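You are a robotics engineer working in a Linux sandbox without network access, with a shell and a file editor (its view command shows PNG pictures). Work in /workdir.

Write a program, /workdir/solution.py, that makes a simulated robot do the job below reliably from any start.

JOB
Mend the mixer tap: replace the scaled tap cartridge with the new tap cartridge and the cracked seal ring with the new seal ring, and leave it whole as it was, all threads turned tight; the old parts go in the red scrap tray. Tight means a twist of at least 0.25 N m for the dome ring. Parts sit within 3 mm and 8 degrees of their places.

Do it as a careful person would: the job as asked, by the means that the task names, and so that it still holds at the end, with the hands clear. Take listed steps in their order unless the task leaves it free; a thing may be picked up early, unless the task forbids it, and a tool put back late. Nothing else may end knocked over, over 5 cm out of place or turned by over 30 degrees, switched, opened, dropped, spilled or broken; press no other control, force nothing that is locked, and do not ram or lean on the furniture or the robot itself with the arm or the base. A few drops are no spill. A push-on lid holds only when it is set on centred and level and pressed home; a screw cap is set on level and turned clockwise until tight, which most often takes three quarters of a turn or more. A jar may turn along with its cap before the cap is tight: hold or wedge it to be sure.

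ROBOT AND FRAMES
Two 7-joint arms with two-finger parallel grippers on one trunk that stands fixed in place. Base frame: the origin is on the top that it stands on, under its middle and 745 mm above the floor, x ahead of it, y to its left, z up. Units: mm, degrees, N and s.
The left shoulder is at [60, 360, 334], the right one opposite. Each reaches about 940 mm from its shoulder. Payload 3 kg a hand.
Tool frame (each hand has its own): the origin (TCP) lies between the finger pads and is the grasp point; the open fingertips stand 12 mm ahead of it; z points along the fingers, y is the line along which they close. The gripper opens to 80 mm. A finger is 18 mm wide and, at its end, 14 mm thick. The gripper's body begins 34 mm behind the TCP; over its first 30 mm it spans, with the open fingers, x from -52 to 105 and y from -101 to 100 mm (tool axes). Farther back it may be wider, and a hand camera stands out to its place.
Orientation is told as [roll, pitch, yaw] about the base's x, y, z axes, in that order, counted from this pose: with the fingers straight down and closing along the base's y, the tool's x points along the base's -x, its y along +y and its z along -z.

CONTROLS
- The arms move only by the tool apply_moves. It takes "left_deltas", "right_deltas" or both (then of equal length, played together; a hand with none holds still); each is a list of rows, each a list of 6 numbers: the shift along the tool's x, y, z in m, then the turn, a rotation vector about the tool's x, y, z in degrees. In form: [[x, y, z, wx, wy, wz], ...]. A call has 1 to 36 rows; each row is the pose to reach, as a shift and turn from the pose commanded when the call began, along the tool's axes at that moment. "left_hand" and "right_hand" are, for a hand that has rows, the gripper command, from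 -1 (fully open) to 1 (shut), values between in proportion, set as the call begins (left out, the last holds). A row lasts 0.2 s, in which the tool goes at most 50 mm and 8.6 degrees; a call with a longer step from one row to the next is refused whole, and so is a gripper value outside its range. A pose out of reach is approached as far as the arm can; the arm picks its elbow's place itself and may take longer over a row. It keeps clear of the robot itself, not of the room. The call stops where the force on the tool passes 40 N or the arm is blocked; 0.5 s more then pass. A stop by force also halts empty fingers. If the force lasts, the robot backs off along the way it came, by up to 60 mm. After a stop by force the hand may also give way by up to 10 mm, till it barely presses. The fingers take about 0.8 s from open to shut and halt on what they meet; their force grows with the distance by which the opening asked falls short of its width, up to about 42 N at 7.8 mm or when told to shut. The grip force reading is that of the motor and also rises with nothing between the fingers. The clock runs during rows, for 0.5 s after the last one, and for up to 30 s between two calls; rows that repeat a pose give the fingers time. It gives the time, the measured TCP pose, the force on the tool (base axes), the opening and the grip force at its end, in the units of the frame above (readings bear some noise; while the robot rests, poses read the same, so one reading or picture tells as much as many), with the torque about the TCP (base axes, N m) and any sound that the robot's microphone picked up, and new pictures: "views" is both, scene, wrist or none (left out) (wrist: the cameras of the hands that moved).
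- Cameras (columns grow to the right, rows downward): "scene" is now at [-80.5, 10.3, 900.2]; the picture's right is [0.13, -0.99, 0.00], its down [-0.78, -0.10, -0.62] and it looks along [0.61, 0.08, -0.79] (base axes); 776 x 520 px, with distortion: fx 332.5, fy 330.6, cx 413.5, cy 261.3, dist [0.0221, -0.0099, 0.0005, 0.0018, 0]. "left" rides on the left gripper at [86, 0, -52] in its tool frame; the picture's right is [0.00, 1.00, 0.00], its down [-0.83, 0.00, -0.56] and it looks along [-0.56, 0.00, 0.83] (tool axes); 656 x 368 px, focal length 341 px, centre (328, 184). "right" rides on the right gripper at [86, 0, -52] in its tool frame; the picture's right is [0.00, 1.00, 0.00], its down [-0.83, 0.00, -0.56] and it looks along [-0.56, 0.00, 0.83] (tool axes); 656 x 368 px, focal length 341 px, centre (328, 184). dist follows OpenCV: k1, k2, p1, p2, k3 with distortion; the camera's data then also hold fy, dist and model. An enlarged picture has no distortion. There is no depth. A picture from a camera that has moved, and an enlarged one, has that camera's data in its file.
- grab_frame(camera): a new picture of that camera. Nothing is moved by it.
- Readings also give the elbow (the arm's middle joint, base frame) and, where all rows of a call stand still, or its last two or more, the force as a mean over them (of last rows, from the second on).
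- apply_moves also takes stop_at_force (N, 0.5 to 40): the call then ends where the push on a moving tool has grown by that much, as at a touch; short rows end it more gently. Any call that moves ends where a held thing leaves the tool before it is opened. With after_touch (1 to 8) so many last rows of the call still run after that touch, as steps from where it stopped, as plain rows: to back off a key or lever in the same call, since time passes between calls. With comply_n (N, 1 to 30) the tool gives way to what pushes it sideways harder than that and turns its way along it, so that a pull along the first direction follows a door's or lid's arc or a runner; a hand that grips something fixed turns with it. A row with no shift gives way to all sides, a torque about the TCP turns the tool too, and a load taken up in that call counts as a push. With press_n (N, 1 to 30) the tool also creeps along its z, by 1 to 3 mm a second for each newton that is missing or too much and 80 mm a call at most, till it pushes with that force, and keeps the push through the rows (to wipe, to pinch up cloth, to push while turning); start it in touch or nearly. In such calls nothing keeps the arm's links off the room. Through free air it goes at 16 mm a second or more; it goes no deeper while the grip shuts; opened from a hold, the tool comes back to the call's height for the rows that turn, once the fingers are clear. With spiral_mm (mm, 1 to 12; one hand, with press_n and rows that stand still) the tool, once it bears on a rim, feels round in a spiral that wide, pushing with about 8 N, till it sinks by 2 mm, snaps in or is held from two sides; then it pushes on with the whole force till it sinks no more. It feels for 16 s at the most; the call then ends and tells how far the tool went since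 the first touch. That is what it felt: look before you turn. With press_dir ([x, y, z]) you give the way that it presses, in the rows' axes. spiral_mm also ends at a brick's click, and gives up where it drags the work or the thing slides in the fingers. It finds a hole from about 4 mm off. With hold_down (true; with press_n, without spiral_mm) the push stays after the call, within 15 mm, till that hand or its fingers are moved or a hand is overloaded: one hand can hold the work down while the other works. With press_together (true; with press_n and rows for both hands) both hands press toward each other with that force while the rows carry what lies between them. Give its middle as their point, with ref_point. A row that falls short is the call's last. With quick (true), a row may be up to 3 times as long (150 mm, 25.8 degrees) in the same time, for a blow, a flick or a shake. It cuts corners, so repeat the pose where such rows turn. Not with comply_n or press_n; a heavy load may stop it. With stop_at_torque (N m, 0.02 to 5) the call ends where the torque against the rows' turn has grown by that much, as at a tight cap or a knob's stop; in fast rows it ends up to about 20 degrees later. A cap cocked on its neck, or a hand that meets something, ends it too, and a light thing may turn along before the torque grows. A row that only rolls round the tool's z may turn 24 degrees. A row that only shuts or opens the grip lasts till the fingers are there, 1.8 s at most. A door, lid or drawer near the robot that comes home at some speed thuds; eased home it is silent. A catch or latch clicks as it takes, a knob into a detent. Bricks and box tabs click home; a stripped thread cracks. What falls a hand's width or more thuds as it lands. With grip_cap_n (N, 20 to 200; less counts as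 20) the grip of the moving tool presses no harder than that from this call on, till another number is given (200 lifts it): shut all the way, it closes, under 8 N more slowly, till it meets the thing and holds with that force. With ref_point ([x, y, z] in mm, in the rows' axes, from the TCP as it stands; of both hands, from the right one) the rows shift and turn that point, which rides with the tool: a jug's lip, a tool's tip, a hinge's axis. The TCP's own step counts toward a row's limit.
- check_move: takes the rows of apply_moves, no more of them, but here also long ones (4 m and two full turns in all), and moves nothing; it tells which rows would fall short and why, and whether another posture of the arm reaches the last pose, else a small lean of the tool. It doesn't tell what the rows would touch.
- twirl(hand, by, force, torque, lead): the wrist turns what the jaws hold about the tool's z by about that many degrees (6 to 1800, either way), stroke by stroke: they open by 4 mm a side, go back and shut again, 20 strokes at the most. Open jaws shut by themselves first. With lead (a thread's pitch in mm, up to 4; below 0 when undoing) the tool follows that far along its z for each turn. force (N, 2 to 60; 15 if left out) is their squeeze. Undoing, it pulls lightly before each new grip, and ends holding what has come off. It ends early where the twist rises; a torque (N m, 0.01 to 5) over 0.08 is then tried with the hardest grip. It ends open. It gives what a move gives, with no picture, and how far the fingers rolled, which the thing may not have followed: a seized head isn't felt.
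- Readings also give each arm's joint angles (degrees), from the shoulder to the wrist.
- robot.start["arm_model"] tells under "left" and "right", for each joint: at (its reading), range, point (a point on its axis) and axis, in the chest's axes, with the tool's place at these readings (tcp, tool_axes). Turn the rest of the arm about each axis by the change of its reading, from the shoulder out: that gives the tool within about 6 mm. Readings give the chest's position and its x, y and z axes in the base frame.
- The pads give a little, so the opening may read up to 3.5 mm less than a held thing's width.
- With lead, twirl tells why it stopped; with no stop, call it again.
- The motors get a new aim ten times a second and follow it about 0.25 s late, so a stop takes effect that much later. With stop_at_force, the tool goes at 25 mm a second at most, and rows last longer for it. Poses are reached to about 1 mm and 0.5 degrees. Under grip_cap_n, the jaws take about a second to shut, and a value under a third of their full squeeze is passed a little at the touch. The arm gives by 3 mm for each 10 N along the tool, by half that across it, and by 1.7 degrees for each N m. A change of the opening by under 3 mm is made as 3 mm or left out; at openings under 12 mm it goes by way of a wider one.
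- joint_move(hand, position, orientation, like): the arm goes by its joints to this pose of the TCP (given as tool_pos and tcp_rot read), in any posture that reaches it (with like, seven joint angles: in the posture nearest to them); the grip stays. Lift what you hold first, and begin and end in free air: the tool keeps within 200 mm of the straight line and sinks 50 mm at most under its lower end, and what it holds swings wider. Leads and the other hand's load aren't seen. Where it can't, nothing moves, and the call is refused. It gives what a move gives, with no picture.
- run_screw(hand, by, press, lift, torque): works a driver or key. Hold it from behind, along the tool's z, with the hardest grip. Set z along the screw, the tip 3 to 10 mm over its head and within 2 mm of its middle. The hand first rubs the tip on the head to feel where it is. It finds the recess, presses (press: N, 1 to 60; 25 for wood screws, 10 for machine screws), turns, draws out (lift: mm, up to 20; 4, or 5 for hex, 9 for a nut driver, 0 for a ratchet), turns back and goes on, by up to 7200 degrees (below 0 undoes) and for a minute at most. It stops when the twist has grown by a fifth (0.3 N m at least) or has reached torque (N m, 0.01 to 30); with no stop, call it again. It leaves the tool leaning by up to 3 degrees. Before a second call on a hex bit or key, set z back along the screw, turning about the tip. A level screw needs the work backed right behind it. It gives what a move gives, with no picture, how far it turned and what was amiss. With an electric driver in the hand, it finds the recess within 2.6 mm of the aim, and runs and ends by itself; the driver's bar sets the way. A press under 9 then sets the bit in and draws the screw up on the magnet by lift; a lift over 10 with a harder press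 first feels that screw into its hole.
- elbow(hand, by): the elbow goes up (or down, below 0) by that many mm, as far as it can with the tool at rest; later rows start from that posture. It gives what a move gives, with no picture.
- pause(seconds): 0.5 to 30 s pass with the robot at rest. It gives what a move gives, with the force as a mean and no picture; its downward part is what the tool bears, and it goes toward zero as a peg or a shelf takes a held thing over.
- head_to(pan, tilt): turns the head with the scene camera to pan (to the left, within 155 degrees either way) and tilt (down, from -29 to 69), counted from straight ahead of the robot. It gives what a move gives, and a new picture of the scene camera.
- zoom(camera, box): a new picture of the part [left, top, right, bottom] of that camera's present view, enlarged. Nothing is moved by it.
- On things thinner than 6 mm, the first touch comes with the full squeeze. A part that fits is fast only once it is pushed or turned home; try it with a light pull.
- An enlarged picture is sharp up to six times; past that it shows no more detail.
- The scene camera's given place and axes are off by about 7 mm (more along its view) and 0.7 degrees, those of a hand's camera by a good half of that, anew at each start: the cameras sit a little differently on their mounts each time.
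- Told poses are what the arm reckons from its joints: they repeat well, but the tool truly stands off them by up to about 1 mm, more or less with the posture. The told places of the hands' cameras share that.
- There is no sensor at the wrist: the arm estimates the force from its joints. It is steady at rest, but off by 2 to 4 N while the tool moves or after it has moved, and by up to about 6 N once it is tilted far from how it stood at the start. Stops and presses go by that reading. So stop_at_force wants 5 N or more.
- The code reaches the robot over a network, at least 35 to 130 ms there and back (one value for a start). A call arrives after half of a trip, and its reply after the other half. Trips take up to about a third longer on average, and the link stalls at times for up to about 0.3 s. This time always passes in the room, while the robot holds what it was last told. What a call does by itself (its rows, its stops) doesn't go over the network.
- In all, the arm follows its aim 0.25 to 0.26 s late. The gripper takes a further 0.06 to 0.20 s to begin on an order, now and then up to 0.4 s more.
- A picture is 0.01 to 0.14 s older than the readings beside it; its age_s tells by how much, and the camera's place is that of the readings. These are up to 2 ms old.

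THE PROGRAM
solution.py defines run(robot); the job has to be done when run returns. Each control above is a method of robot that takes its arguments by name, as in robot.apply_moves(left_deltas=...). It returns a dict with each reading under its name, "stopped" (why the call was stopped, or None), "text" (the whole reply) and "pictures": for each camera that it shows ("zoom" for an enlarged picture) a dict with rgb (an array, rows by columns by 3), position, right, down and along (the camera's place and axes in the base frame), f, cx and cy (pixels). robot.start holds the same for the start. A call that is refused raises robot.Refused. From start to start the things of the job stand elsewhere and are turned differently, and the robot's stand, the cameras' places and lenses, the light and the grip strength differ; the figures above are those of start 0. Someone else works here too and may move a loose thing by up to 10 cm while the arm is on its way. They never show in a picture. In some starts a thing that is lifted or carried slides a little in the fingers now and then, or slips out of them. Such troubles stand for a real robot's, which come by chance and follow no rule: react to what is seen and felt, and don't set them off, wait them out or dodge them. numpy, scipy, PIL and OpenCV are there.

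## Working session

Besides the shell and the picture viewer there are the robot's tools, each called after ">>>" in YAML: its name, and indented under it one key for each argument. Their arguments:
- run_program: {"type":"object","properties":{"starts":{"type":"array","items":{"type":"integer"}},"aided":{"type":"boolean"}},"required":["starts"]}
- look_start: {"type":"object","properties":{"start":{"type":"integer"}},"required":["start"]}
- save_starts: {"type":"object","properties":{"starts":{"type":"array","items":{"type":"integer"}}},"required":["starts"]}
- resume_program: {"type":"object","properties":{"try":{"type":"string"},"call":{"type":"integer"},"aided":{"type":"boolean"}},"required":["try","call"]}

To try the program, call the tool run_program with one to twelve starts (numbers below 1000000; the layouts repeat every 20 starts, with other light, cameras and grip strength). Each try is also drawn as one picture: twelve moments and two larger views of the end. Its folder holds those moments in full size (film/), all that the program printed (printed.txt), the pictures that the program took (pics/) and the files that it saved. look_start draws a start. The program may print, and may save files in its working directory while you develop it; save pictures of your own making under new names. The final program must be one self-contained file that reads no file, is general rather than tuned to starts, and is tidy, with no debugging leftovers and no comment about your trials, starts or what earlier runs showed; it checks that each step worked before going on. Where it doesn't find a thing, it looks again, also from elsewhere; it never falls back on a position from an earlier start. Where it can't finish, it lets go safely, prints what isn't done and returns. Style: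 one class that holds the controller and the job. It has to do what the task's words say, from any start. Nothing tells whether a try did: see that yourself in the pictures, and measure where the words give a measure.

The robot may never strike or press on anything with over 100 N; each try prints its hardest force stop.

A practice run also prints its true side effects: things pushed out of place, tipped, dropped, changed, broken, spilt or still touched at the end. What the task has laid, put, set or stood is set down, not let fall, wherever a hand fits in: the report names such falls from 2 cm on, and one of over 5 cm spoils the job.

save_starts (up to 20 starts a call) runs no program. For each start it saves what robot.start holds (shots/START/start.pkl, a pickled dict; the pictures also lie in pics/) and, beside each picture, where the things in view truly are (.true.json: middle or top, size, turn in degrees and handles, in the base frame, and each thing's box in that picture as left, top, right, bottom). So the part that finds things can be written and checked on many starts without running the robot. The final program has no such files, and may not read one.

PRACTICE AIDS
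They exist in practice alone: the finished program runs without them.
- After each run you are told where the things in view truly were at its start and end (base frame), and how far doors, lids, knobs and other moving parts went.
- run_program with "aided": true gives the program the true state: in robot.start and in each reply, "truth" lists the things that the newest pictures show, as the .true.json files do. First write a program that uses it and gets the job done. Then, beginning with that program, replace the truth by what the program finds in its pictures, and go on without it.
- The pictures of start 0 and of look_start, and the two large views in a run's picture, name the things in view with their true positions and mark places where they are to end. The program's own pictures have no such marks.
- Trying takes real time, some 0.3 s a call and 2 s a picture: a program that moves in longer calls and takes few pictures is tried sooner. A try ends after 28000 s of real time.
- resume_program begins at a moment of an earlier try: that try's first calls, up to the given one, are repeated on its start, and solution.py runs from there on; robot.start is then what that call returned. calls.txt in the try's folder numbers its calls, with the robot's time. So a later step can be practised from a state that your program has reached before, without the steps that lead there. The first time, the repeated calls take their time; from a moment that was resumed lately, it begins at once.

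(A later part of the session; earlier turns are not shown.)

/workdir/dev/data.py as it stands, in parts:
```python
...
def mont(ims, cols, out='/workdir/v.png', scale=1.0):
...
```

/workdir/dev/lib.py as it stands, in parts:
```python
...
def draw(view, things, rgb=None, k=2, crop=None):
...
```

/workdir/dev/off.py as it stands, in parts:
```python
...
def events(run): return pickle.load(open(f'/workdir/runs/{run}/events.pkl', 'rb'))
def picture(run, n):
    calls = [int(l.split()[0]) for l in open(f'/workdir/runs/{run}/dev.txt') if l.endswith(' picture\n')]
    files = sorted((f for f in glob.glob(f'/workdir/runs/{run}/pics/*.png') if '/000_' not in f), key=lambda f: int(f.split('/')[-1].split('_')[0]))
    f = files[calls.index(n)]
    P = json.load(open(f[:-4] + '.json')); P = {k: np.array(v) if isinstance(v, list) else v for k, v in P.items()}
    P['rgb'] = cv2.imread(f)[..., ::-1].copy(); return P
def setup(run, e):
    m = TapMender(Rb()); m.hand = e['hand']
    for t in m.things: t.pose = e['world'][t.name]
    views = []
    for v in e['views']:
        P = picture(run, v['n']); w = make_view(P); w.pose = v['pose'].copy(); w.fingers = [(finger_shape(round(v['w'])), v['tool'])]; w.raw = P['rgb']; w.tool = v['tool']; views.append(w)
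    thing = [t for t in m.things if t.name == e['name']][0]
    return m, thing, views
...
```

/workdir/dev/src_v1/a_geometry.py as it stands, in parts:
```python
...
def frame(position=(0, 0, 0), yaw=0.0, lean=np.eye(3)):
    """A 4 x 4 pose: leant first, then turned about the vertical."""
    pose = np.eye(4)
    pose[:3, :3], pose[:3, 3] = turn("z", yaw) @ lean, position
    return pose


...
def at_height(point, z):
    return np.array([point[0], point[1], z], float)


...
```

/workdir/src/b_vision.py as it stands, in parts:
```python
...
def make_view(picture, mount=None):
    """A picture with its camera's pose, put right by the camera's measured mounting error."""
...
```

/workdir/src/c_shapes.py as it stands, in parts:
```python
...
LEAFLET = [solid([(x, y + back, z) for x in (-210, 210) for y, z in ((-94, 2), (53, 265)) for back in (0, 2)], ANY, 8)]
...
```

```bash
cd /workdir && sed -n 1,340p src/d_job.py
```

```text
# ---------------------------------------------------------------- the job

class TapMender:
    """Drives the arms and does the job. The right hand works; the left fetches what is out of its reach."""

    def __init__(self, robot):
        self.robot, self.reading, self.mounts = robot, dict(robot.start), {}
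        self.hand, self.aim = "left", None
        self.held, self.in_hand, self.held_width = None, None, 0.0
        all_round, square = range(0, 360, 15), (90, 0, 180, 270)
        cartridge_leans = [(0, (0, 30, 60)), (-90, all_round)]
        self.table = make_thing("table", TABLE)
        self.table.pose = np.eye(4)
        self.board = make_thing("board", BOARD + TAP, BOARD_BULK, [(0, range(0, 360, 4))])
        self.tap = make_thing("tap", TAP)
        self.tray = make_thing("scrap tray", TRAY, TRAY_BULK, [(0, range(0, 180, 8))])
        self.leaflet = make_thing("leaflet", LEAFLET, LEAFLET_BULK, [(0, range(0, 360, 4))])
        self.lever = make_thing(
            "lever", LEVER, LEVER[:2], [(0, range(0, 360, 10))],
            seat=115.0, grips=grips([14.5], 44.6, (90, 270, 60, 120, 240, 300)), side_grips=[])
        self.dome = make_thing(
            "dome ring", DOME, DOME[:1], [(0, [0]), (180, [0])],
            seat=86.0, grips=grips([14.5], 49.0, all_round), side_grips=[(12, 49.0, 68)])
        self.old_cartridge = make_thing(
            "old cartridge", cartridge_shape(ANY, ANY, ANY), None, cartridge_leans, (BLUE, -1, 0.06),
            seat=64.0, grips=grips([63.5], 8.0, square), side_grips=[(16, 34.4, 90)])
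        self.cartridge = make_thing(
            "new cartridge", cartridge_shape(BLUE, WHITE, BRASS), None, cartridge_leans, (BLUE, -1, 1),
            seat=64.0, grips=grips([63.5], 8.0, square), side_grips=[(46, 24.1, 70), (16, 34.4, 90)])
        self.old_seal = make_thing(
            "old seal ring", seal_shape(ANY, ANY), None, [(0, [0])], (GREEN, -1, 0.05),
            seat=96.2, grips=grips([8, 10.5, 13.5], 37.0, all_round), side_grips=[(3, 37.0, 90)])
        self.seal = make_thing(
            "new seal ring", seal_shape(GREEN, NOT_GREEN), None, [(0, [0])], (GREEN, 0.05, 1),
            seat=96.2, grips=grips([10.5, 13.5], 37.0, all_round), side_grips=[(3, 37.0, 68)])
        self.parts = [self.lever, self.dome, self.old_cartridge, self.cartridge, self.old_seal, self.seal]
        self.things = [self.table, self.board, self.tap, self.tray, self.leaflet] + self.parts

    # ------------------------------------------------------------ driving the hand in use

    @staticmethod
    def require(condition, trouble):
        if not condition:
            raise RuntimeError(trouble)

    def read(self, name):
        return np.array(self.reading[f"{self.hand}_{name}"], float)

    def tool(self):
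        attitude = Rotation.from_euler("xyz", self.read("tcp_rot"), degrees=True).as_matrix()
        return frame(self.read("tool_pos"), 0, attitude @ DOWN)

    def heading(self):
        return posture(self.hand, self.aim)[3]

    def pressing(self):
        return np.linalg.norm(self.read("wrist_force")) > 5.5

    def play(self, rows, **options):
        """Plays rows and keeps track of the commanded pose and the load; tells whether the call was stopped."""
        self.reading = {**self.reading, "heard": None,
                        **self.robot.apply_moves(**{f"{self.hand}_deltas": rows}, **options)}
        stopped, thing = self.reading["stopped"] or "", self.held
        aim = after_row(self.aim, rows[-1])
        self.aim = after_row(aim, row_to(aim, self.tool()), 1.0 if stopped else 0.0 if self.pressing() else 0.35)
        if thing:
            thing.pose = self.tool() @ self.in_hand
            if self.read("grip_width") < 4 or (thing is self.seal and "left the tool" in stopped):
                self.held = None
                raise RuntimeError(f"the {thing.name} slipped out of the fingers")
        return bool(stopped)

    def move(self, goals, step=40.0, **options):
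        """Leads the tool through these poses, dwelling at the corners; tells whether it was stopped on the way."""
        path = [pose for here, there in zip([self.aim] + goals, goals)
                for pose in between(self.hand, here, there, step) + [there]][:-1]
        while path:
            rows = [row_to(self.aim, pose) for pose in path[:36]]
            count = next((k for k, row in enumerate(rows) if np.linalg.norm(row[3:]) > 165), len(rows))
            if self.play(rows[:count], **options):
                return True
            path = path[count:]
        return False

    def feel(self, goal, step=5.0, force=12):
        """Goes toward a pose until the tool meets something; gives the height by which it stays above it."""
        self.move([goal], step, stop_at_force=force)
        return self.tool()[2, 3] - goal[2, 3]

    def roll(self, degrees, rise=0.0, step=20.0, **options):
        """Turns the upright tool anticlockwise about its axis; tells whether it was stopped."""
        shares = np.linspace(0, 1, int(np.ceil(abs(degrees) / step)) + 1)[1:]
        return self.play([[0, 0, -rise * share / 1000, 0, 0, -degrees * share] for share in shares], **options)

    def set_opening(self, opening):
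        self.play([[0.0] * 6], **{f"{self.hand}_hand": float(np.clip(1 - opening / 40, -1, 1))})

    def relax(self):
        """Gives way until the tool no longer presses on anything."""
        for _ in range(3):
            if self.pressing():
                self.move([frame(self.read("wrist_force") / [7, 7, 3.3]) @ self.aim], 3)

    def let_go(self):
        self.relax()
        self.held = None
        self.set_opening(max(self.read("grip_width"), self.held_width + 12))

    # ------------------------------------------------------------ keeping clear

    def obstacles(self, without=None):
        return [shape for thing in self.things if thing.pose is not None and thing is not without
                for shape in placed(thing.bulk, thing.pose)]

    def arm_parts(self, tool, opening):
        return [*placed(finger_shape(round(opening)) + PALM, tool), *placed(SLEEVE, forearm_pose(self.hand, tool))]

    def load_parts(self, tool):
        return list(placed(self.held.bulk, tool @ self.in_hand)) if self.held else []

    def is_clear(self, tools, obstacles, opening):
        return all(gap(part, shape) > 12 for tool in tools
                   for part in self.arm_parts(tool, opening) + self.load_parts(tool) for shape in obstacles)

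    def travel(self, goal):
        """Goes up, across and down to a pose, no higher than it takes to pass everything."""
        obstacles, opening = self.obstacles(self.held), float(self.read("grip_width"))
        for height in range(100, 420, 10):
            over = [raised(pose, max(0, height - pose[2, 3])) for pose in (self.aim, goal)]
            if self.is_clear(over + between(self.hand, *over, 15), obstacles, opening):
                corners = [pose for pose, last in zip(over + [goal], [self.aim] + over) if not np.allclose(pose, last)]
                self.require(not self.move(corners, 25 if self.held else 40), "the arm was stopped on its way")
                self.require(np.linalg.norm(self.tool()[:3, 3] - goal[:3, 3]) < 8, "the arm fell short")
                return
        raise RuntimeError("there is no clear way for the hand")

    def in_range(self, tool):
        values = posture(self.hand, tool)
        return (abs(values[3] - middle_heading(self.hand, values[:3])) < 150
                and 340 < apart(values, SHOULDERS[self.hand]) < 802)

    def reaches(self, goal):
        rows = [row_to(self.aim, pose) for pose in between(self.hand, self.aim, goal, 100)[::-3][::-1]]
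        return "fall short" not in self.robot.check_move(**{f"{self.hand}_deltas": rows})["text"]

    def choose(self, options, thing, level, room):
        """The best of (cost, tool pose, opening, tag) options at which the hand and its load fit in.

        What rises above the level and is nearer than room adds to the cost.
        """
        obstacles, best, least = self.obstacles(thing), None, np.inf
        standing = np.array([shape.high[2] > level + 2 for shape in obstacles])
        for cost, tool, opening, tag in sorted(options, key=lambda option: option[0]):
            if cost >= least or not self.in_range(tool):
                continue
            for rise in (0, 25, 60):
                arm, load = self.arm_parts(raised(tool, rise), opening), self.load_parts(raised(tool, rise))
                gaps = np.array([min(gap(part, shape) for part in (arm + load if high else arm))
                                 for shape, high in zip(obstacles, standing)])
                cost += np.sum(np.maximum(room - gaps[standing], 0) ** 2) if gaps.min() > 1 else np.inf
                if cost >= least:
                    break
            if cost < least and (tilt(tool) > 165 or self.reaches(tool)):
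                best, least = (tool, tag), cost
        self.require(best, f"there is no room for the hand at the {thing.name}")
        return best

    def park(self):
        self.travel(tool_pose(560, 520 * np.sign(SHOULDERS[self.hand][1]), 400, 0))

    def use(self, hand):
        """Hands the work to this arm, with the other one out of the way."""
        if hand != self.hand:
            self.park()
            self.hand = hand
            self.aim = self.tool()

    # ------------------------------------------------------------ looking

    def look(self):
        view = make_view(self.robot.grab_frame(camera=self.hand)["pictures"][self.hand], self.mounts.get(self.hand))
        view.fingers = [(finger_shape(round(float(self.read("grip_width")))), self.tool())]
        return view

    def look_round(self, point, headings):
        """Views from over a point, or as much higher as it takes, at headings from the wrist's middle."""
        views, obstacles = [], self.obstacles()
        headings = middle_heading(self.hand, point) + np.array(headings)
        for heading in headings[::1 if self.heading() < headings.mean() else -1]:
            goal = tool_pose(*point, heading)
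            while not self.is_clear([goal], obstacles, 80):
                goal = raised(goal, 10)
            self.travel(goal)
            if self.read("grip_width") < 75:
                self.set_opening(80)
            views.append(self.look())
        return views

    def screen(self, views, thing):
        """Tells the views what may hide the thing."""
        others = [other for other in self.things[2:] if other is not thing and other.pose is not None]
        for view in views:
            view.screens = view.fingers + [(other.bulk, other.pose) for other in others]

    def ground(self, point):
        """The height of the flat top on which something would come to lie at this point."""
        tops = [shape for thing in (self.board, self.tap, self.tray) if thing.pose is not None
                for shape in placed(thing.bulk[:2 if thing is self.board else 1], thing.pose)]
        return max((top.high[2] for top in tops if (top.planes @ np.r_[point[:2], top.high[2] - 1.5, 1]).max() < 0),
                   default=0.0)

    def seeds(self, thing, view, centre, radius):
        """Poses in which the view may show the thing, each slid along its ray onto the ground there."""
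        def allowed(places):
            return np.linalg.norm(places[..., :2] - centre[:2], axis=-1) < radius

        for pose in search(thing.looks, [raised(rest, BOARD_TOP) for rest in thing.rests], view, allowed):
            middle = moved(pose, middle_of(thing.looks))
            ray = middle - view.pose[:3, 3]
            yield frame(ray / ray[2] * (self.ground(middle) - BOARD_TOP)) @ pose

    def perches(self, thing):
        """Poses in which a part may sit on the tap or, for the old seal ring, on the old cartridge."""
        if not hasattr(thing, "seat"):
            return []
        base = self.seat(thing)
        if thing is self.old_seal and self.old_cartridge.pose is not None:
            base = self.old_cartridge.pose @ frame(CARTRIDGE_SHOULDER * UP)
        askew = [frame(12 * UP, yaw, turn("x", 25)) for yaw in range(0, 360, 60) if thing in self.parts[4:]]
        return [base @ place for place in [frame(rise * UP) for rise in (0, 5, 10, 16, 24, 32)] + askew]

    def plausible(self, thing, pose, views):
        """Tells whether a pose has the thing's colour and isn't the place of another part."""
        tone, least, most = thing.hue
        middle = moved(pose, middle_of(thing.looks))
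        taken = any(np.linalg.norm(moved(other.pose, middle_of(other.looks)) - middle) < 10
                    for other in self.parts if other is not thing and other.pose is not None)
        return (self.on_tap(pose) or not taken) and least < tint(thing.looks, pose, views, tone) < most

    def spot(self, thing, views, centre, radius):
        """The pose of a thing in these views, or None where they don't show it."""
        def best(poses, slack, reaches, so_far=(0.0, None)):
            fits = [fit(thing.looks, pose, views, slack, reaches) for pose in poses]
            scored = [(likeness(thing.looks, pose, views), pose) for pose in fits if self.plausible(thing, pose, views)]
            return max([so_far] + scored, key=lambda pair: pair[0])

        self.screen(views, thing)
        score, pose = best([] if thing.pose is None else [thing.pose], [3, 3, 3, 2, 2, 4], (8, 5, 3, 2, 2))
        for view in [None] + views:
            if score < 0.52:
                seeds = self.seeds(thing, view, centre, radius) if view else self.perches(thing)
                score, pose = best(seeds, [5, 5, 4, 4, 4, 8], (12, 8, 5, 3, 2, 2), (score, pose))
        if pose is not None and thing is self.cartridge and not self.on_tap(pose):
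            turns = [fit(thing.looks, pose @ frame(yaw=yaw), views, [1, 1, 1, 1, 1, 8], (6, 3, 2))
                     for yaw in range(0, 360, 15)]
            pose = max(turns, key=lambda turned: np.sum(edges_found(thing.looks, turned, views) - 0.4))
        if pose is not None and tilt(pose) < 5:
            score, pose = best([frame(pose[:3, 3], bearing(pose[:3, 0]))], [2, 2, 2, 0, 0, 3], (4, 3, 2, 2))
        return pose if score > 0.35 else None

    def refit_tap(self, views):
        self.screen(views, self.tap)
        pose = fit(TAP, self.tap.pose, views, [2, 2, 0, 0, 0, 1], (6, 4, 3, 2, 2))
        if likeness(TAP, pose, views) < 0.35:
            self.mounts.pop(self.hand)
            raise RuntimeError("the tap is not where it was")
        self.tap.pose = pose

    def inspect(self, thing):
        """Looks at a thing from close by and from several sides; tells whether it is there."""
        for _ in range(3):
            middle = moved(thing.pose, middle_of(thing.looks))
            at_tap = apart(middle, self.tap.pose[:3, 3]) < 30
            self.use("right" if apart(middle, SHOULDERS["right"]) < 798 else "left")
            if self.hand not in self.mounts:
                self.calibrate()
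            height = max(100, moved(thing.pose, corners_of(thing.looks))[:, 2].max() + 55, 170 * (thing is self.tray))
            headings = (-100, 0, 100) if thing is self.cartridge and not at_tap else (-30, 60)
            views = self.look_round(at_height(self.tap.pose[:3, 3] if at_tap else middle, height), headings)
            if at_tap:
                self.refit_tap(views)
            if thing is self.tap:
                return True
            thing.pose = self.spot(thing, views, middle, 160)
            if thing.pose is None:
                return False
            if np.linalg.norm(moved(thing.pose, middle_of(thing.looks)) - middle) < 25:
                return True
        return False

    def locate(self, thing):
        """Finds a thing, from higher up and from elsewhere if it isn't where it was."""
        for along in (0, 140, -120, None):
            if thing.pose is not None and self.inspect(thing):
                return
            self.require(along is not None, f"the {thing.name} is not to be seen")
            self.use("right")
            lookout = moved(self.tap.pose, (along, 0, 300))
            thing.pose = self.spot(thing, self.look_round(lookout, (-135, -45, 45, 135)), lookout, 450)

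    def confirm(self, thing):
        """Takes a last look, from where the hand is, that a thing hasn't been moved."""
        view = self.look()
        self.screen([view], thing)
        pose = fit(thing.looks, thing.pose, [view], [0.5, 0.5, 0, 0, 0, 0.5], (4, 3, 2))
        self.require(likeness(thing.looks, pose, [view]) > 0.3, f"the {thing.name} has moved")
        thing.pose = pose

    def find_board(self):
        """Finds the board roughly with the head's camera; gives the view that showed it."""
        height, width = self.robot.start["pictures"]["scene"]["rgb"].shape[:2]
        solids = [BOARD[0], TAP[0]]
        for pan in (None, 0, 35, -35):
            if pan is not None:
                self.robot.head_to(pan=pan, tilt=52)
            view = make_view(self.robot.zoom(camera="scene", box=[0, 0, width, height])["pictures"]["zoom"])
            seeds = search(solids, self.board.rests, view, lambda p: (np.abs(p[..., :2] - [500, 0]) < 400).all(-1))
            fits = [fit(solids, raised(pose, -pose[2, 3]), [view], [10, 10, 0, 0, 0, 4], (5, 3, 2)) for pose in seeds]
            scores = [likeness(solids, pose, [view]) for pose in fits]
            if max(scores, default=0) > 0.22:
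                self.board.pose = self.tap.pose = fits[int(np.argmax(scores))]
                return view
        raise RuntimeError("the tap's board is not to be seen")

    def calibrate(self):
        """Measures the tap's place together with the mounting error of the hand's camera; gives the views."""
        views, pose = [], self.board.pose
        self.mounts.pop(self.hand, None)
        for height, reaches in ((300, (32, 24, 16, 10, 6, 4, 3)), (200, (12, 8, 5, 3, 2, 2))):
            views += self.look_round(moved(pose, height * UP), (-135, -45, 45, 135))
            self.screen(views, self.tap)
            for view in views:
                view.pose = view.told @ np.linalg.inv(views[0].told) @ views[0].pose
                view.screens.append(([lathe([(25, 60), (25, 140)], sides=12)], pose))
            pose = fit(self.board.looks, pose, views, [10, 10, 0, 0, 0, 3], reaches, [4, 4, 5, 0.5, 0.5, 0.5])
            self.require(likeness(self.board.looks, pose, views) > 0.3, "the hand's camera doesn't show the tap")
        if self.hand == "right":
            self.board.pose = self.tap.pose = pose
```

```bash
cd /workdir && sed -n 341,700p src/d_job.py
```

```text
        self.mounts[self.hand] = np.linalg.inv(views[0].told) @ views[0].pose
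        return views

    # ------------------------------------------------------------ handling the parts

    def seat(self, thing, rise=0.0):
        return self.tap.pose @ frame((thing.seat + rise) * UP)

    def is_keyed(self, thing):
        return thing is self.lever or thing is self.cartridge

    def on_tap(self, pose):
        return pose is not None and apart(pose[:3, 3], self.tap.pose[:3, 3]) < 20 and pose[2, 3] > 55

    def is_seated(self, thing, rise=1.5):
        off = np.linalg.inv(self.seat(thing)) @ thing.pose
        askew = self.is_keyed(thing) and abs(bearing(off[:3, 0])) > 6
        return np.hypot(*off[:2, 3]) < 2.2 and -2 < off[2, 3] < rise and tilt(off) < 5 and not askew

    def in_tray(self, thing):
        x, y, z = moved(np.linalg.inv(self.tray.pose) @ thing.pose, middle_of(thing.looks))
        return abs(x) < 58 and abs(y) < 38 and z < 30

    def grip_options(self, thing):
        ways = thing.grips
        if tilt(thing.pose) > 45:
            above = bearing(thing.pose[2, :2])
            ways = [SimpleNamespace(pose=tool_pose(0, 0, height, above, 0, pitch) @ frame(yaw=flip), width=width,
                                    cost=2000.0 * rank)
                    for rank, (height, width, pitch) in enumerate(thing.side_grips) for flip in (0, 180)[:pitch // 45]]
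        for way in ways:
            tool = thing.pose @ way.pose
            cost = way.cost + abs(posture(self.hand, tool)[3] - middle_heading(self.hand, tool[:3, 3]) - 45) / 10
            if self.is_keyed(thing) and tilt(thing.pose) <= 45:
                at_seat = self.seat(thing) @ way.pose
                cost += 50 * (1 + way.pose[1, 0]) + 5000 * (self.hand == "right" and not self.in_range(at_seat))
            yield cost, tool, way.width + 14, way

    def grip(self, thing, width):
        """Shuts the fingers on a thing and checks that they hold it. The new seal ring has to stay round."""
        self.held_width = width
        self.set_opening(35.4 if thing is self.seal else 0)
        least = 10 if thing is self.old_seal else width - 3.5
        self.require(least < self.read("grip_width") < width + 3, f"the fingers missed the {thing.name}")

    def take(self, thing, heading=None):
        """Brings the fingers round a thing that was just seen and shuts them."""
        corners = moved(thing.pose, corners_of(thing.looks))
        options = list(self.grip_options(thing))
        if heading is not None:
            options = [(abs(posture(self.hand, option[1])[3] - heading), *option[1:]) for option in options]
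        tool, way = self.choose(options, thing, corners[:, 2].min(), 15)
        self.set_opening(way.width + 14)
        self.travel(raised(tool, corners[:, 2].max() + 30 - tool[2, 3]))
        self.confirm(thing)
        tool = thing.pose @ way.pose
        self.require(self.feel(tool) < 3, f"the fingers met something at the {thing.name}")
        self.relax()
        self.grip(thing, way.width)
        self.in_hand = np.linalg.inv(way.pose)
        self.in_hand[[0, 2], 3] = moved(np.linalg.inv(self.tool()), thing.pose[:3, 3])[[0, 2]]

    def pick_up(self, thing):
        if thing is self.dome and self.on_tap(thing.pose) and thing.pose[2, 3] < self.seat(thing)[2, 3] + 6:
            self.unscrew()
        else:
            self.take(thing)
        start = self.aim
        stuck = self.move([raised(start, 14)], 2) or self.tool()[2, 3] < start[2, 3] + 10
        self.require(not stuck and self.read("wrist_force")[2] > -8, f"the {thing.name} doesn't come off")
        self.held = thing
        self.move([raised(start, 46 if thing is self.old_seal else 16)], 2)

    def check_grip(self):
        """Looks how the held thing sits in the fingers."""
        thing, view, back = self.held, self.look(), np.linalg.inv(self.tool())
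        view.pose, view.screens = back @ view.pose, [(view.fingers[0][0], np.eye(4))]
        pose = fit(thing.looks, self.in_hand, [view], [2, 0.2, 2, 0.5, 3, 1], (12, 8, 5, 3, 2, 2))
        self.grip_seen = pose, likeness(thing.looks, pose, [view])

    def put_down(self, places, room, headings, into=None):
        """Sets the held thing down at the best of these (cost, point) places, upright if the grip allows."""
        thing = self.held
        lean = posture(self.hand, np.linalg.inv(self.in_hand))[4:]
        steep = np.linalg.norm(lean)
        lean *= 0 if steep > 80 else 1 - 12 / steep if steep > 45 else 1
        options = []
        for heading in headings:
            tool = tool_pose(0, 0, 0, heading, *lean)
            lowest = min(moved(tool @ self.in_hand, thing.looks[0].corners)[:, 2].min(), -13.5)
            foot = at_height(moved(tool @ self.in_hand, middle_of(thing.looks)), lowest)
            for cost, point in places:
                wanted = bearing(point - SHOULDERS[self.hand]) if 45 < steep <= 80 else self.heading()
                options.append((cost + abs(wrapped(heading - wanted)) / 5, frame(point - foot) @ tool,
                                self.held_width + 12, None))
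        tool, _ = self.choose(options, thing, max(point[2] for _, point in places), room)
        self.travel(raised(tool, max(30, 105 - tool[2, 3])))
        if into:
            self.confirm(into)
        lack = self.feel(raised(tool, 4)) + 4
        self.require(lack < 15, f"the {thing.name} met something on its way down")
        if not self.reading["stopped"]:
            self.feel(raised(tool, -1), 1, 8)
        self.let_go()
        if tilt(thing.pose) <= 45:
            thing.pose = frame(at_height(thing.pose[:3, 3], self.ground(thing.pose[:3, 3])), bearing(thing.pose[:3, 0]))

    def put_aside(self):
        """Sets the held thing down on a free part of the board, in the right arm's reach."""
        points = moved(self.board.pose, [(x, y, BOARD_TOP) for x in range(-210, 211, 30) for y in range(-100, 81, 30)])
        standing = [shape for shape in self.obstacles(self.held) if shape.high[2] > BOARD_TOP + 2]
        free = np.min([np.linalg.norm(points[:, None, :2] - shape.points[::3, :2], axis=2).min(1)
                       for shape in standing], axis=0)
        places = [(apart(point, self.held.pose[:3, 3]) + 3 * max(0, 90 - room), point)
                  for point, room in zip(points, free) if room > 40 and 370 < apart(point, SHOULDERS["right"]) < 760]
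        self.put_down(places, 25, range(0, 360, 15))

    def fetch(self, thing):
        """Ends with the right hand holding the thing from its top."""
        for _ in range(4):
            self.locate(thing)
            self.pick_up(thing)
            if self.hand == "right" and self.in_hand[2, 2] < -0.9:
                return
            self.put_aside()
        raise RuntimeError(f"the {thing.name} won't stand upright")

    def lower(self, seat, entry, end=-2.0):
        """Leads the held part down to its seat, which it may first meet entry above it; gives what it lacks."""
        self.travel(raised(seat @ np.linalg.inv(self.in_hand), entry + 12))
        self.check_grip()
        return self.feel(raised(seat @ np.linalg.inv(self.in_hand), end), 2.5) + end

    def facing(self, point, heading):
        """The upright pose at a point that a held round part has when the tool is at this heading."""
        return frame(point, heading - posture(self.hand, np.linalg.inv(self.in_hand))[3])

    def regrip(self, heading):
        """Takes the dome ring anew, at the same height and this heading."""
        height = self.tool()[2, 3]
        self.let_go()
        self.roll(heading - self.heading())
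        self.move([tool_pose(*self.tap.pose[:2, 3], height, heading)], 5)
        self.grip(self.dome, 49.0)

    def unscrew(self):
        """Turns the dome ring until a light pull finds it free, and ends holding it."""
        first = middle_heading(self.hand, self.tap.pose[:3, 3]) - 120
        self.take(self.dome, first)
        for _ in range(10):
            self.require(not self.roll(240, 1.0), "the dome ring doesn't turn")
            aim, height = self.aim, self.tool()[2, 3]
            self.move([raised(aim, 4)], 1.5)
            if self.tool()[2, 3] > height + 2.5 and self.read("wrist_force")[2] > -5:
                return
            self.move([aim], 2)
            self.regrip(first)
        raise RuntimeError("the dome ring doesn't come off its thread")

    def tighten(self):
        """Turns the dome ring down until it bears a twist well above what counts as tight."""
        first = middle_heading(self.hand, self.tap.pose[:3, 3]) + 120
        self.take(self.dome, first)
        for _ in range(14):
            slack = self.read("ft_torque")[2]
            if self.roll(-240, -1.2, 15, stop_at_torque=0.55) or self.read("ft_torque")[2] - slack > 0.35:
                twists = []
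                for _ in range(3):
                    self.roll(-3, step=1)
                    twists.append(self.read("ft_torque")[2])
                if min(max(twists), max(twists) - slack) > 0.45:
                    self.roll(1)
                    self.let_go()
                    return
            self.regrip(first)
        raise RuntimeError("the dome ring doesn't get tight")

    # ------------------------------------------------------------ the steps

    def survey(self):
        self.aim = self.tool()
        self.use("right")
        scene = self.find_board()
        views = self.calibrate()
        for part in (self.lever, self.dome, self.old_cartridge, self.old_seal):
            part.pose = self.seat(part)
        scene.fingers = []
        fit(self.board.looks, self.board.pose, [scene], np.zeros(6), (10, 6, 4, 3, 2), [4, 4, 6, 0.5, 0.5, 0.5])
        for thing in (self.leaflet, self.tray, self.cartridge, self.seal):
            thing.pose = self.spot(thing, [scene] + views[:4], self.tap.pose[:3, 3], 450)
        for thing in (self.tray, self.cartridge, self.seal):
            if thing.pose is None:
                self.locate(thing)

    def take_off(self, thing):
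        """Takes the lever or the dome ring off the tap and sets it aside."""
        self.locate(thing)
        if self.on_tap(thing.pose):
            self.pick_up(thing)
            self.put_aside()
            self.locate(thing)
        self.require(not self.on_tap(thing.pose), f"the {thing.name} is still on the tap")

    def scrap(self, thing):
        """Puts an old part in the tray. The old seal ring comes out of the tap on the old cartridge's neck."""
        self.locate(self.tray)
        self.locate(thing)
        if not self.in_tray(thing):
            self.pick_up(thing)
            if thing is self.old_cartridge:
                self.old_seal.pose = None
            ends = [(0.0, moved(self.tray.pose, (x, 0, TRAY_FLOOR))) for x in (-33, 33, -26, 26)]
            self.put_down(ends, 15, bearing(self.tray.pose[:3, 0]) + np.arange(0, 360, 15), self.tray)
            if thing is self.old_cartridge:
                self.old_seal.pose = thing.pose @ frame(CARTRIDGE_SHOULDER * UP)
            self.locate(thing)
        self.require(self.in_tray(thing), f"the {thing.name} isn't in the tray")

    def fit_cartridge(self):
        thing = self.cartridge
        self.locate(self.tap)
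        self.fetch(thing)
        self.require(self.lower(self.seat(thing), 32) < 2, "the new cartridge doesn't go in")
        self.let_go()
        self.locate(thing)
        self.require(self.is_seated(thing), "the new cartridge isn't seated")

    def fit_seal(self):
        """Slips the ring over the cartridge's neck and presses it level with the fingertips."""
        thing, heading = self.seal, bearing(self.tap.pose[:3, 0]) + 90
        neck = moved(self.cartridge.pose, CARTRIDGE_SHOULDER * UP)
        if not self.on_tap(thing.pose):
            self.fetch(thing)
            self.require(self.lower(self.facing(neck, heading), 36, 3.5) < 16, "the new seal ring doesn't go on")
            self.let_go()
            self.move([tool_pose(*neck[:2], neck[2] + 42, heading)], 10)
        else:
            self.travel(tool_pose(*neck[:2], neck[2] + 60, heading))
        self.set_opening(28)
        self.feel(tool_pose(*neck[:2], neck[2] + 16, heading), 2.5, 15)
        thing.pose = frame(neck)
        self.locate(thing)
        self.require(self.is_seated(thing), "the new seal ring isn't seated")

    def fit_dome(self):
        thing = self.dome
        self.fetch(thing)
        heading = middle_heading(self.hand, self.tap.pose[:3, 3]) + 120
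        lack = self.lower(self.facing(self.seat(thing)[:3, 3], heading), 46, 0)
        self.require(lack < 6.5, "the dome ring doesn't go on")
        self.let_go()
        self.tighten()
        thing.pose = self.seat(thing)
        self.locate(thing)
        self.require(self.is_seated(thing), "the dome ring isn't seated")

    def fit_lever(self):
        thing = self.lever
        self.locate(self.cartridge)
        self.fetch(thing)
        seat = frame(at_height(moved(self.cartridge.pose, 60 * UP), thing.seat), bearing(self.cartridge.pose[:3, 0]))
        lack = self.lower(seat, 17)
        if lack > 4:
            lack = self.feel(raised(seat @ np.linalg.inv(self.in_hand), -6), 1, 25) - 6
        self.require(lack < 4, "the lever doesn't go on its stem")
        self.feel(raised(self.aim, -15), 0.7, 34)
        self.let_go()
        self.locate(thing)
        self.require(self.is_seated(thing, 1.0), "the lever isn't home")

    def free_hand(self):
        """Sets down what the hand holds, if need be right where it is, and rises clear."""
        def set_aside():
            if self.held:
                self.move([raised(self.aim, 20)], 2)
                self.put_aside()

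        def set_down():
            if self.held:
                self.feel(raised(self.aim, 13 - self.aim[2, 3]))

        def rise():
            self.let_go()
            self.move([raised(self.aim, max(0, 170 - self.aim[2, 3]))], 10)

        for action in (set_aside, set_down, rise):
            self.attempt("freeing the hand", action)

    def attempt(self, words, action):
        try:
            action()
            return True
        except (RuntimeError, self.robot.Refused) as trouble:
            print(f"Trouble in {words}: {trouble}")
            return False

    def run(self):
        steps = [("finding the tap and the parts", self.survey),
                 ("taking the lever off", lambda: self.take_off(self.lever)),
                 ("unscrewing the dome ring", lambda: self.take_off(self.dome)),
                 ("putting the old cartridge in the tray", lambda: self.scrap(self.old_cartridge)),
                 ("putting the old seal ring in the tray", lambda: self.scrap(self.old_seal)),
                 ("fitting the new cartridge", self.fit_cartridge),
                 ("fitting the new seal ring", self.fit_seal),
                 ("screwing the dome ring tight", self.fit_dome),
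                 ("pressing the lever home", self.fit_lever)]
        tries = 0
        while steps and tries < 4:
            if self.attempt(*steps[0]):
                steps, tries = steps[1:], 0
            else:
                tries += 1
                self.free_hand()
        self.attempt("taking the hand clear", self.park)
        print("Not done: " + "; ".join(words for words, _ in steps) if steps else "The tap is mended.")


def run(robot):
    TapMender(robot).run()
```

```bash
cd /workdir && cat dev/d4.py; cat dev/lib.py | head -40; ls runs | tail -15; grep -v '^    ' runs/029_start0/dev.txt | cut -c1-210 | head -70
```

```text
from off import *
run='029_start2'
e=[e for e in events(run) if e['name']=='old seal ring' and e['kind']=='confirm'][0]
m,t,views=setup(run,e); m.held=t; way=t.grips[0]; m.in_hand=np.linalg.inv(way.pose); m.held_width=37; m.aim=views[0].tool
obs=m.obstacles(t); names=[x.name for x in m.things if x.pose is not None and x is not t for _ in x.bulk]
print(np.linalg.inv(m.tray.pose)@m.old_cartridge.pose[:,3])
for x in (33,40):
  for h in range(0,360,30):
    tool=tool_pose(*moved(m.tray.pose,(x,0,17.5)),h+45)
    G=np.array([[gap(p,s) for s in obs] for p in m.arm_parts(tool,49)]); i,j=np.unravel_index(G.argmin(),G.shape)
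    print(x,h,m.in_range(tool),round(G.min(),1),i,names[j],j)
import glob, sys
from data import *
def src(*names):
    return ''.join(open(f).read() for f in sorted(glob.glob('/workdir/src/*.py')) if f.split('/')[-1][0] in names[0])
def draw(view, things, rgb=None, k=2, crop=None):
    im = cv2.resize(np.clip(view.rgb*115, 0, 255).astype(np.uint8) if rgb is None else rgb, None, fx=k, fy=k, interpolation=cv2.INTER_CUBIC)
    allp = []
    for solids, pose in things:
        pts, n, t = outline(solids, pose, view)
        if not len(pts): continue
        px = project(view, moved(pose, pts)); off, cl = edge_offsets(view, px, n, t, 2); allp.append(px)
        for p, o, c in zip(px, off, cl):
            q = ((p + .5)*k - .5); cv2.circle(im, (int(q[0]*16), int(q[1]*16)), 14, (0, 255, 0) if abs(o) < 1 and c > .5 else (255, 0, 255), -1, cv2.LINE_AA, 4)
    if crop and not allp: return im[:2*crop, :2*crop].copy()
    if crop and allp:
        c = (np.concatenate(allp).mean(0)*k).astype(int); im = cv2.copyMakeBorder(im, crop, crop, crop, crop, 0)[c[1]:c[1]+2*crop, c[0]:c[0]+2*crop]
    return np.ascontiguousarray(im)
def undist(P):
    P=dict(P); K=np.array([[P['f'],0,P['cx']-.5],[0,P['fy'],P['cy']-.5],[0,0,1]]); N=K.copy(); N[1,1]=P['f']
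    P['rgb']=cv2.undistort(P['rgb'],K,np.array(P['dist'],float),None,N); return P
026_start7
027_start2
028_start7
029_start0
029_start1
029_start10
029_start11
029_start2
029_start3
029_start4
029_start5
029_start6
029_start7
029_start8
029_start9
# survey (call 0 t0.0)
  calibrate [0.9s] p [500.9, 20.1, 0.0] yaw 45.4 tilt 0.0 | err [-1.1, -0.7, -0.0] true yaw 45.0 tilt 0 like 0.66 mount [-0.2, 1.3, -3.3]
  spot [3.3s] leaflet: p [266.6, 171.9, -0.1] yaw 44.3 tilt 0.0 | err [-3.4, -4.1, -0.1] true yaw 44.0 tilt 0 like [0.55, 0.0, 0.4, 0.64, 0.68]
  spot [1.2s] scrap tray: p [672.1, 89.7, 11.6] yaw 45.3 tilt 0.0 | err [-1.9, -0.3, -0.9] true yaw 45.0 tilt 0 like [0.48, 0.81, 0.86, 0.77, 0.0]
  spot [4.4s] new cartridge: p [478.2, 139.4, 12.4] yaw -71.2 tilt 0.0 | err [-2.2, -1.1, 0.4] true yaw -72.0 tilt 0 like [0.67, 0.0, 0.78, 0.73, 0.77] tint 0.08
  spot [0.8s] new seal ring: p [609.2, 201.5, 19.6] yaw 0.1 tilt 0.0 | err [-2.8, -0.5, -0.4] true yaw 45.0 tilt 0 like [0.6, 0.47, 0.61, 0.6, 0.0] tint 0.11
# take_off lever (call 18 t26.4)
  refit_tap [0.1s] p [500.8, 20.1, 0.0] yaw 45.5 tilt 0.0 | err [-1.1, -0.6, -0.0] true yaw 45.0 tilt 0 like 0.58
  spot [0.1s] lever: p [501.1, 20.2, 115.3] yaw 45.3 tilt 0.0 | err [-0.8, -0.8, 0.3] true yaw 45.0 tilt 0 like [0.75, 0.65]
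# pick_up lever (call 22 t43.2)
  choose [0.0s] [501.1, 20.2, 129.8, 135.3, 0.0, 0.0]
  confirm [0.0s] lever p [501.3, 20.0, 115.3] yaw 45.1 tilt 0.0 | err [-0.6, -1.0, 0.3] true yaw 45.0 tilt 0 like 0.65
# put_down (call 29 t52.9)
  choose [0.1s] [402.8, -94.0, 26.5, 105.0, 0.0, 0.0]
  spot [0.1s] lever: p [402.5, -94.1, 12.1] yaw 15.4 tilt 0.0 | err [-0.8, -1.6, 0.1] true yaw 15.0 tilt 0 like [0.57, 0.57]
# take_off dome ring (call 38 t69.6)
  refit_tap [0.1s] p [500.4, 20.0, 0.0] yaw 45.5 tilt 0.0 | err [-0.6, -0.7, -0.0] true yaw 45.0 tilt 0 like 0.54
  spot [0.1s] dome ring: p [500.6, 19.7, 87.0] yaw 45.4 tilt 0.0 | err [-1.4, -1.3, 1.0] true yaw 45.0 tilt 0 like [0.54, 0.46]
# pick_up dome ring (call 42 t74.9)
  choose [0.1s] [500.6, 19.7, 101.5, -29.6, 0.0, 0.0]
  confirm [0.0s] dome ring p [500.5, 19.8, 87.0] yaw 45.4 tilt 0.0 | err [-1.5, -1.2, 1.0] true yaw 45.0 tilt 0 like 0.42
# put_down (call 82 t142.2)
  choose [0.1s] [359.1, -8.9, 26.6, 150.0, 0.0, 0.0]
  spot [0.7s] dome ring: p [358.3, -8.8, 12.1] yaw 0.4 tilt 0.0 | err [-1.7, -0.8, 0.1] true yaw 110.0 tilt 0 like [0.45, 0.41]
# scrap old cartridge (call 91 t158.0)
  spot [0.1s] scrap tray: p [672.4, 88.6, 12.0] yaw 45.4 tilt 0.0 | err [-1.6, -1.4, -0.5] true yaw 45.0 tilt 0 like [0.88, 0.82]
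  refit_tap [0.1s] p [500.1, 19.7, 0.0] yaw 45.5 tilt 0.0 | err [-0.9, -1.0, -0.0] true yaw 45.0 tilt 0 like 0.56
  spot [0.1s] old cartridge: p [500.4, 19.7, 63.9] yaw 44.9 tilt 0.0 | err [-0.5, -1.3, -0.1] true yaw 45.0 tilt 0 like [0.63, 0.62] tint 0.00
# pick_up old cartridge (call 99 t169.7)
  choose [0.0s] [500.4, 19.7, 127.4, 134.9, 0.0, 0.0]
  confirm [0.0s] old cartridge p [500.5, 19.7, 63.9] yaw 44.9 tilt 0.0 | err [-0.5, -1.3, -0.1] true yaw 45.0 tilt 0 like 0.54
# put_down scrap tray (call 106 t180.4)
  choose [0.0s] [654.2, 70.0, 79.6, 135.4, 0.0, 0.0]
  confirm [0.0s] scrap tray p [672.1, 88.9, 12.0] yaw 45.5 tilt 0.0 | err [-1.9, -1.1, -0.5] true yaw 45.0 tilt 0 like 0.79
  spot [0.1s] old cartridge: p [653.8, 70.0, 16.3] yaw 45.6 tilt 0.0 | err [-1.1, -1.0, 0.3] true yaw 45.0 tilt 0 like [0.64, 0.58] tint -0.17
# scrap old seal ring (call 116 t194.1)
  spot [0.1s] scrap tray: p [672.4, 88.6, 12.2] yaw 45.6 tilt 0.0 | err [-1.6, -1.4, -0.3] true yaw 45.0 tilt 0 like [0.86, 0.82]
  spot [0.1s] old seal ring: p [654.0, 70.0, 46.3] yaw 45.4 tilt 0.0 | err [-1.0, -1.0, -1.7] true yaw 45.0 tilt 0 like [0.58, 0.54] tint -0.09
# pick_up old seal ring (call 124 t202.5)
  choose [0.1s] [654.0, 70.0, 54.3, 120.4, 0.0, 0.0]
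  confirm [0.0s] old seal ring p [653.9, 70.1, 46.3] yaw 45.4 tilt 0.0 | err [-1.1, -0.9, -1.7] true yaw 45.0 tilt 0 like 0.53
# put_down scrap tray (call 131 t216.3)
  !! choose: there is no room for the hand at the old seal ring
  !! put_down: there is no room for the hand at the old seal ring
  !! scrap: there is no room for the hand at the old seal ring
# free_hand (call 131 t216.3)
# put_down (call 132 t219.6)
  choose [0.8s] [509.0, -114.1, 25.5, 90.0, 0.0, 0.0]
# scrap old seal ring (call 138 t234.0)
  spot [0.1s] scrap tray: p [672.5, 89.1, 11.9] yaw 45.5 tilt 0.0 | err [-1.5, -0.9, -0.6] true yaw 45.0 tilt 0 like [0.87, 0.82]
  spot [0.1s] old seal ring: p [508.9, -114.2, 11.0] yaw 15.1 tilt 0.0 | err [-1.1, -1.2, -1.0] true yaw 14.0 tilt 0 like [0.62, 0.63] tint -0.07
# pick_up old seal ring (call 147 t246.6)
  choose [0.2s] [508.9, -114.2, 24.5, 90.1, 0.0, 0.0]
  confirm [0.0s] old seal ring p [508.8, -114.2, 11.0] yaw 15.1 tilt 0.0 | err [-1.2, -1.2, -1.0] true yaw 14.0 tilt 0 like 0.54
# put_down scrap tray (call 154 t259.8)
  !! choose: there is no room for the hand at the old seal ring
  !! put_down: there is no room for the hand at the old seal ring
  !! scrap: there is no room for the hand at the old seal ring
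# free_hand (call 154 t259.8)
# put_down (call 155 t263.1)
  choose [0.3s] [509.0, -114.5, 27.0, 90.0, 0.0, 0.0]
# scrap old seal ring (call 161 t275.2)
  spot [0.1s] scrap tray: p [672.4, 88.7, 11.8] yaw 45.4 tilt 0.0 | err [-1.6, -1.3, -0.7] true yaw 45.0 tilt 0 like [0.88, 0.82]
  spot [0.1s] old seal ring: p [508.2, -115.7, 11.5] yaw 14.9 tilt 0.0 | err [-0.8, -0.7, -0.5] true yaw 5.0 tilt 0 like [0.63, 0.6] tint -0.07
# pick_up old seal ring (call 170 t287.1)
  choose [0.2s] [508.2, -115.7, 25.0, 89.9, 0.0, 0.0]
  confirm [0.0s] old seal ring p [508.3, -115.7, 11.5] yaw 14.9 tilt 0.0 | err [-0.7, -0.7, -0.5] true yaw 5.0 tilt 0 like 0.48
# put_down scrap tray (call 177 t301.1)
  !! choose: there is no room for the hand at the old seal ring
  !! put_down: there is no room for the hand at the old seal ring
```

```bash
cd /workdir && for s in 0 1 2 3 4 5 6 7 8 9 10 11; do grep 'leaflet' runs/029_start$s/dev.txt | head -1 | cut -c1-200; done; cat dev/d5.py dev/d6.py; cat dev/data.py; cat dev/mont.py
```

```text
  spot [3.3s] leaflet: p [266.6, 171.9, -0.1] yaw 44.3 tilt 0.0 | err [-3.4, -4.1, -0.1] true yaw 44.0 tilt 0 like [0.55, 0.0, 0.4, 0.64, 0.68]
  spot [2.5s] leaflet: p [265.4, 155.9, -2.3] yaw 54.1 tilt 0.0 | err [2.4, 4.9, -2.3] true yaw 54.0 tilt 0 like [0.61, 0.0, 0.61, 0.57, 0.73]
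  spot [5.0s] leaflet: None like 
  spot [4.0s] leaflet: p [261.3, 154.1, -2.2] yaw 48.8 tilt 0.0 | err [1.3, 3.1, -2.2] true yaw 49.0 tilt 0 like [0.62, 0.0, 0.54, 0.49, 0.67]
  spot [4.3s] leaflet: None like 
  spot [3.2s] leaflet: p [274.6, 151.1, 2.8] yaw 43.3 tilt 0.0 | err [1.6, -0.9, 2.8] true yaw 43.0 tilt 0 like [0.71, 0.0, 0.54, 0.78, 0.81]
  spot [4.7s] leaflet: None like 
  spot [4.2s] leaflet: p [240.3, 213.8, 2.5] yaw 53.7 tilt 0.0 | err [0.3, -3.2, 2.5] true yaw 53.0 tilt 0 like [0.62, 0.0, 0.82, 0.86, 0.75]
  spot [19.6s] leaflet: p [717.4, 186.0, -3.7] yaw 44.3 tilt 0.0 | err [501.4, -20.0, -3.7] true yaw 31.0 tilt 0 like [0.36, 0.31, 0.46, 0.08, 0.0]
  spot [5.3s] leaflet: p [451.5, -2.1, 9.5] yaw 45.6 tilt 0.0 | err [252.5, -219.1, 9.5] true yaw 44.0 tilt 0 like [0.68, 0.16, 0.25, 0.16, 0.16]
  spot [4.6s] leaflet: p [222.8, 207.5, 3.1] yaw 37.8 tilt 0.0 | err [0.8, -0.5, 3.1] true yaw 38.0 tilt 0 like [0.64, 0.0, 0.6, 0.78, 0.75]
  spot [4.9s] leaflet: p [227.4, 179.3, 0.7] yaw 44.7 tilt 0.0 | err [0.4, -1.7, 0.7] true yaw 45.0 tilt 0 like [0.61, 0.0, 0.41, 0.7, 0.78]
from off import *
ims=[]
for run in ('029_start8','029_start9','029_start5'):
    e=[e for e in events(run) if e['name']=='leaflet'][0]
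    m,t,views=setup(run,e); T=e['truth']['mixer tap leaflet']; pose=frame(at_height(T['centre'],0),T['yaw'])
    P=picture(run,2); sv=make_view(P); sv.raw=P['rgb']
    ims.append(draw(sv,[(LEAFLET,pose)],sv.raw,1)[120:488,100:756])
    for v in views[:4]: ims.append(draw(v,[(LEAFLET,pose)],v.raw,1))
mont(ims,5,scale=.6)
from off import *
ims=[]
for run in ('029_start7','029_start2','029_start8','029_start10'):
    e=[e for e in events(run) if e['name']=='leaflet'][0]
    m,t,views=setup(run,e); T=e['truth']['mixer tap leaflet']; pose=frame(at_height(T['centre'],0),T['yaw'])
    m.screen(views,t); pose=fit(LEAFLET,pose,views,[1,1,0,0,0,1],(4,3,2))
    L=np.hypot(147,263); xs,ss=np.meshgrid(np.arange(-220,220,.667),np.arange(L+10,-10,-.667))
    W=moved(pose,np.dstack([xs,-94+147*ss/L,2+263*ss/L]))
    P=picture(run,2); sv=make_view(P); sv.raw=P['rgb']
    out=None
    for v in [sv,views[1],views[3],views[2]]:
        px=project(v,W).astype(np.float32); im=cv2.remap(v.raw,px[...,0],px[...,1],cv2.INTER_LINEAR)
        ok=(px[...,0]>1)&(px[...,0]<v.raw.shape[1]-2)&(px[...,1]>1)&(px[...,1]<v.raw.shape[0]-2)
        out=im if out is None else np.where(ok[...,None],im,out)
    for x in range(-200,201,50): cv2.line(out,(int((x+220)*1.5),0),(int((x+220)*1.5),8),(255,0,0))
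    for s in range(0,301,50): cv2.line(out,(0,int((L+10-s)*1.5)),(8,int((L+10-s)*1.5)),(255,0,0))
    ims.append(out)
mont(ims,2)
import pickle, cv2, numpy as np, glob
def load(run):
    L = pickle.load(open(f'/workdir/runs/{run}/log.pkl', 'rb'))
    for e in L: e['P']['rgb'] = cv2.imdecode(e['P']['rgb'], 1)
    return L
def mont(ims, cols, out='/workdir/v.png', scale=1.0):
    h = max(i.shape[0] for i in ims); w = max(i.shape[1] for i in ims)
    rows = (len(ims) + cols - 1)//cols
    M = np.zeros((rows*h, cols*w, 3), np.uint8)
    for k, i in enumerate(ims):
        if i.ndim == 2: i = np.dstack([i]*3)
        M[k//cols*h:k//cols*h+i.shape[0], k%cols*w:k%cols*w+i.shape[1]] = i
    if scale != 1: M = cv2.resize(M, None, fx=scale, fy=scale, interpolation=cv2.INTER_AREA if scale < 1 else cv2.INTER_CUBIC)
    cv2.imwrite(out, M[..., ::-1])
import json
def pics(run):
    out = []
    for f in sorted(glob.glob(f'/workdir/runs/{run}/pics/*.png')):
        try: P = json.load(open(f[:-4] + '.json'))
        except FileNotFoundError: continue
        P = {k: np.array(v) if isinstance(v, list) else v for k, v in P.items()}; P['rgb'] = cv2.imread(f)[..., ::-1].copy(); P['name'] = f.split('/')[-1][:-4]; out.append(P)
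    return out
def label(im, t):
    im = np.ascontiguousarray(im); cv2.putText(im, str(t), (4, 22), 0, .7, (255, 255, 0), 2); return im
import sys
from PIL import Image
out=sys.argv[1]; cols=int(sys.argv[2]); fs=sys.argv[3:]
ims=[Image.open(f).convert('RGB') for f in fs]
w=max(i.width for i in ims); h=max(i.height for i in ims)
W=Image.new('RGB',(w*cols,h*((len(ims)+cols-1)//cols)))
for k,m in enumerate(ims): W.paste(m,((k%cols)*w,(k//cols)*h))
W.save(out)
```

```bash
cd /workdir/dev && cat > d7.py <<'E'
from off import *
ims=[]
for run in ('029_start2','029_start4','029_start8','029_start9'):
    e=[e for e in events(run) if e['name']=='leaflet'][0]
    m,t,views=setup(run,e); T=e['truth']['mixer tap leaflet']; pose=frame(at_height(T['centre'],0),T['yaw']); print(T)
    P=picture(run,2); sv=make_view(P); sv.raw=P['rgb']
    ims.append(draw(sv,[(LEAFLET,pose)],sv.raw,1)[120:488,100:756])
    for v in views[1:4]: ims.append(draw(v,[(LEAFLET,pose)],v.raw,1))
mont(ims,4,scale=.7)
E
python3 d7.py && echo ok
```

```text
{'name': 'mixer tap leaflet', 'centre': [248.0, 187.0, 133.0], 'size': [420.0, 193.0, 265.0], 'yaw': 43.0, 'tilt': 0, 'foot_top_z': [0.0, 265.0]}
{'name': 'mixer tap leaflet', 'centre': [237.0, 170.0, 133.0], 'size': [420.0, 193.0, 265.0], 'yaw': 42.0, 'tilt': 0, 'foot_top_z': [0.0, 265.0]}
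{'name': 'mixer tap leaflet', 'centre': [216.0, 206.0, 133.0], 'size': [420.0, 193.0, 265.0], 'yaw': 31.0, 'tilt': 0, 'foot_top_z': [0.0, 265.0]}
{'name': 'mixer tap leaflet', 'centre': [199.0, 217.0, 133.0], 'size': [420.0, 193.0, 265.0], 'yaw': 44.0, 'tilt': 0, 'foot_top_z': [0.0, 265.0]}
ok
```

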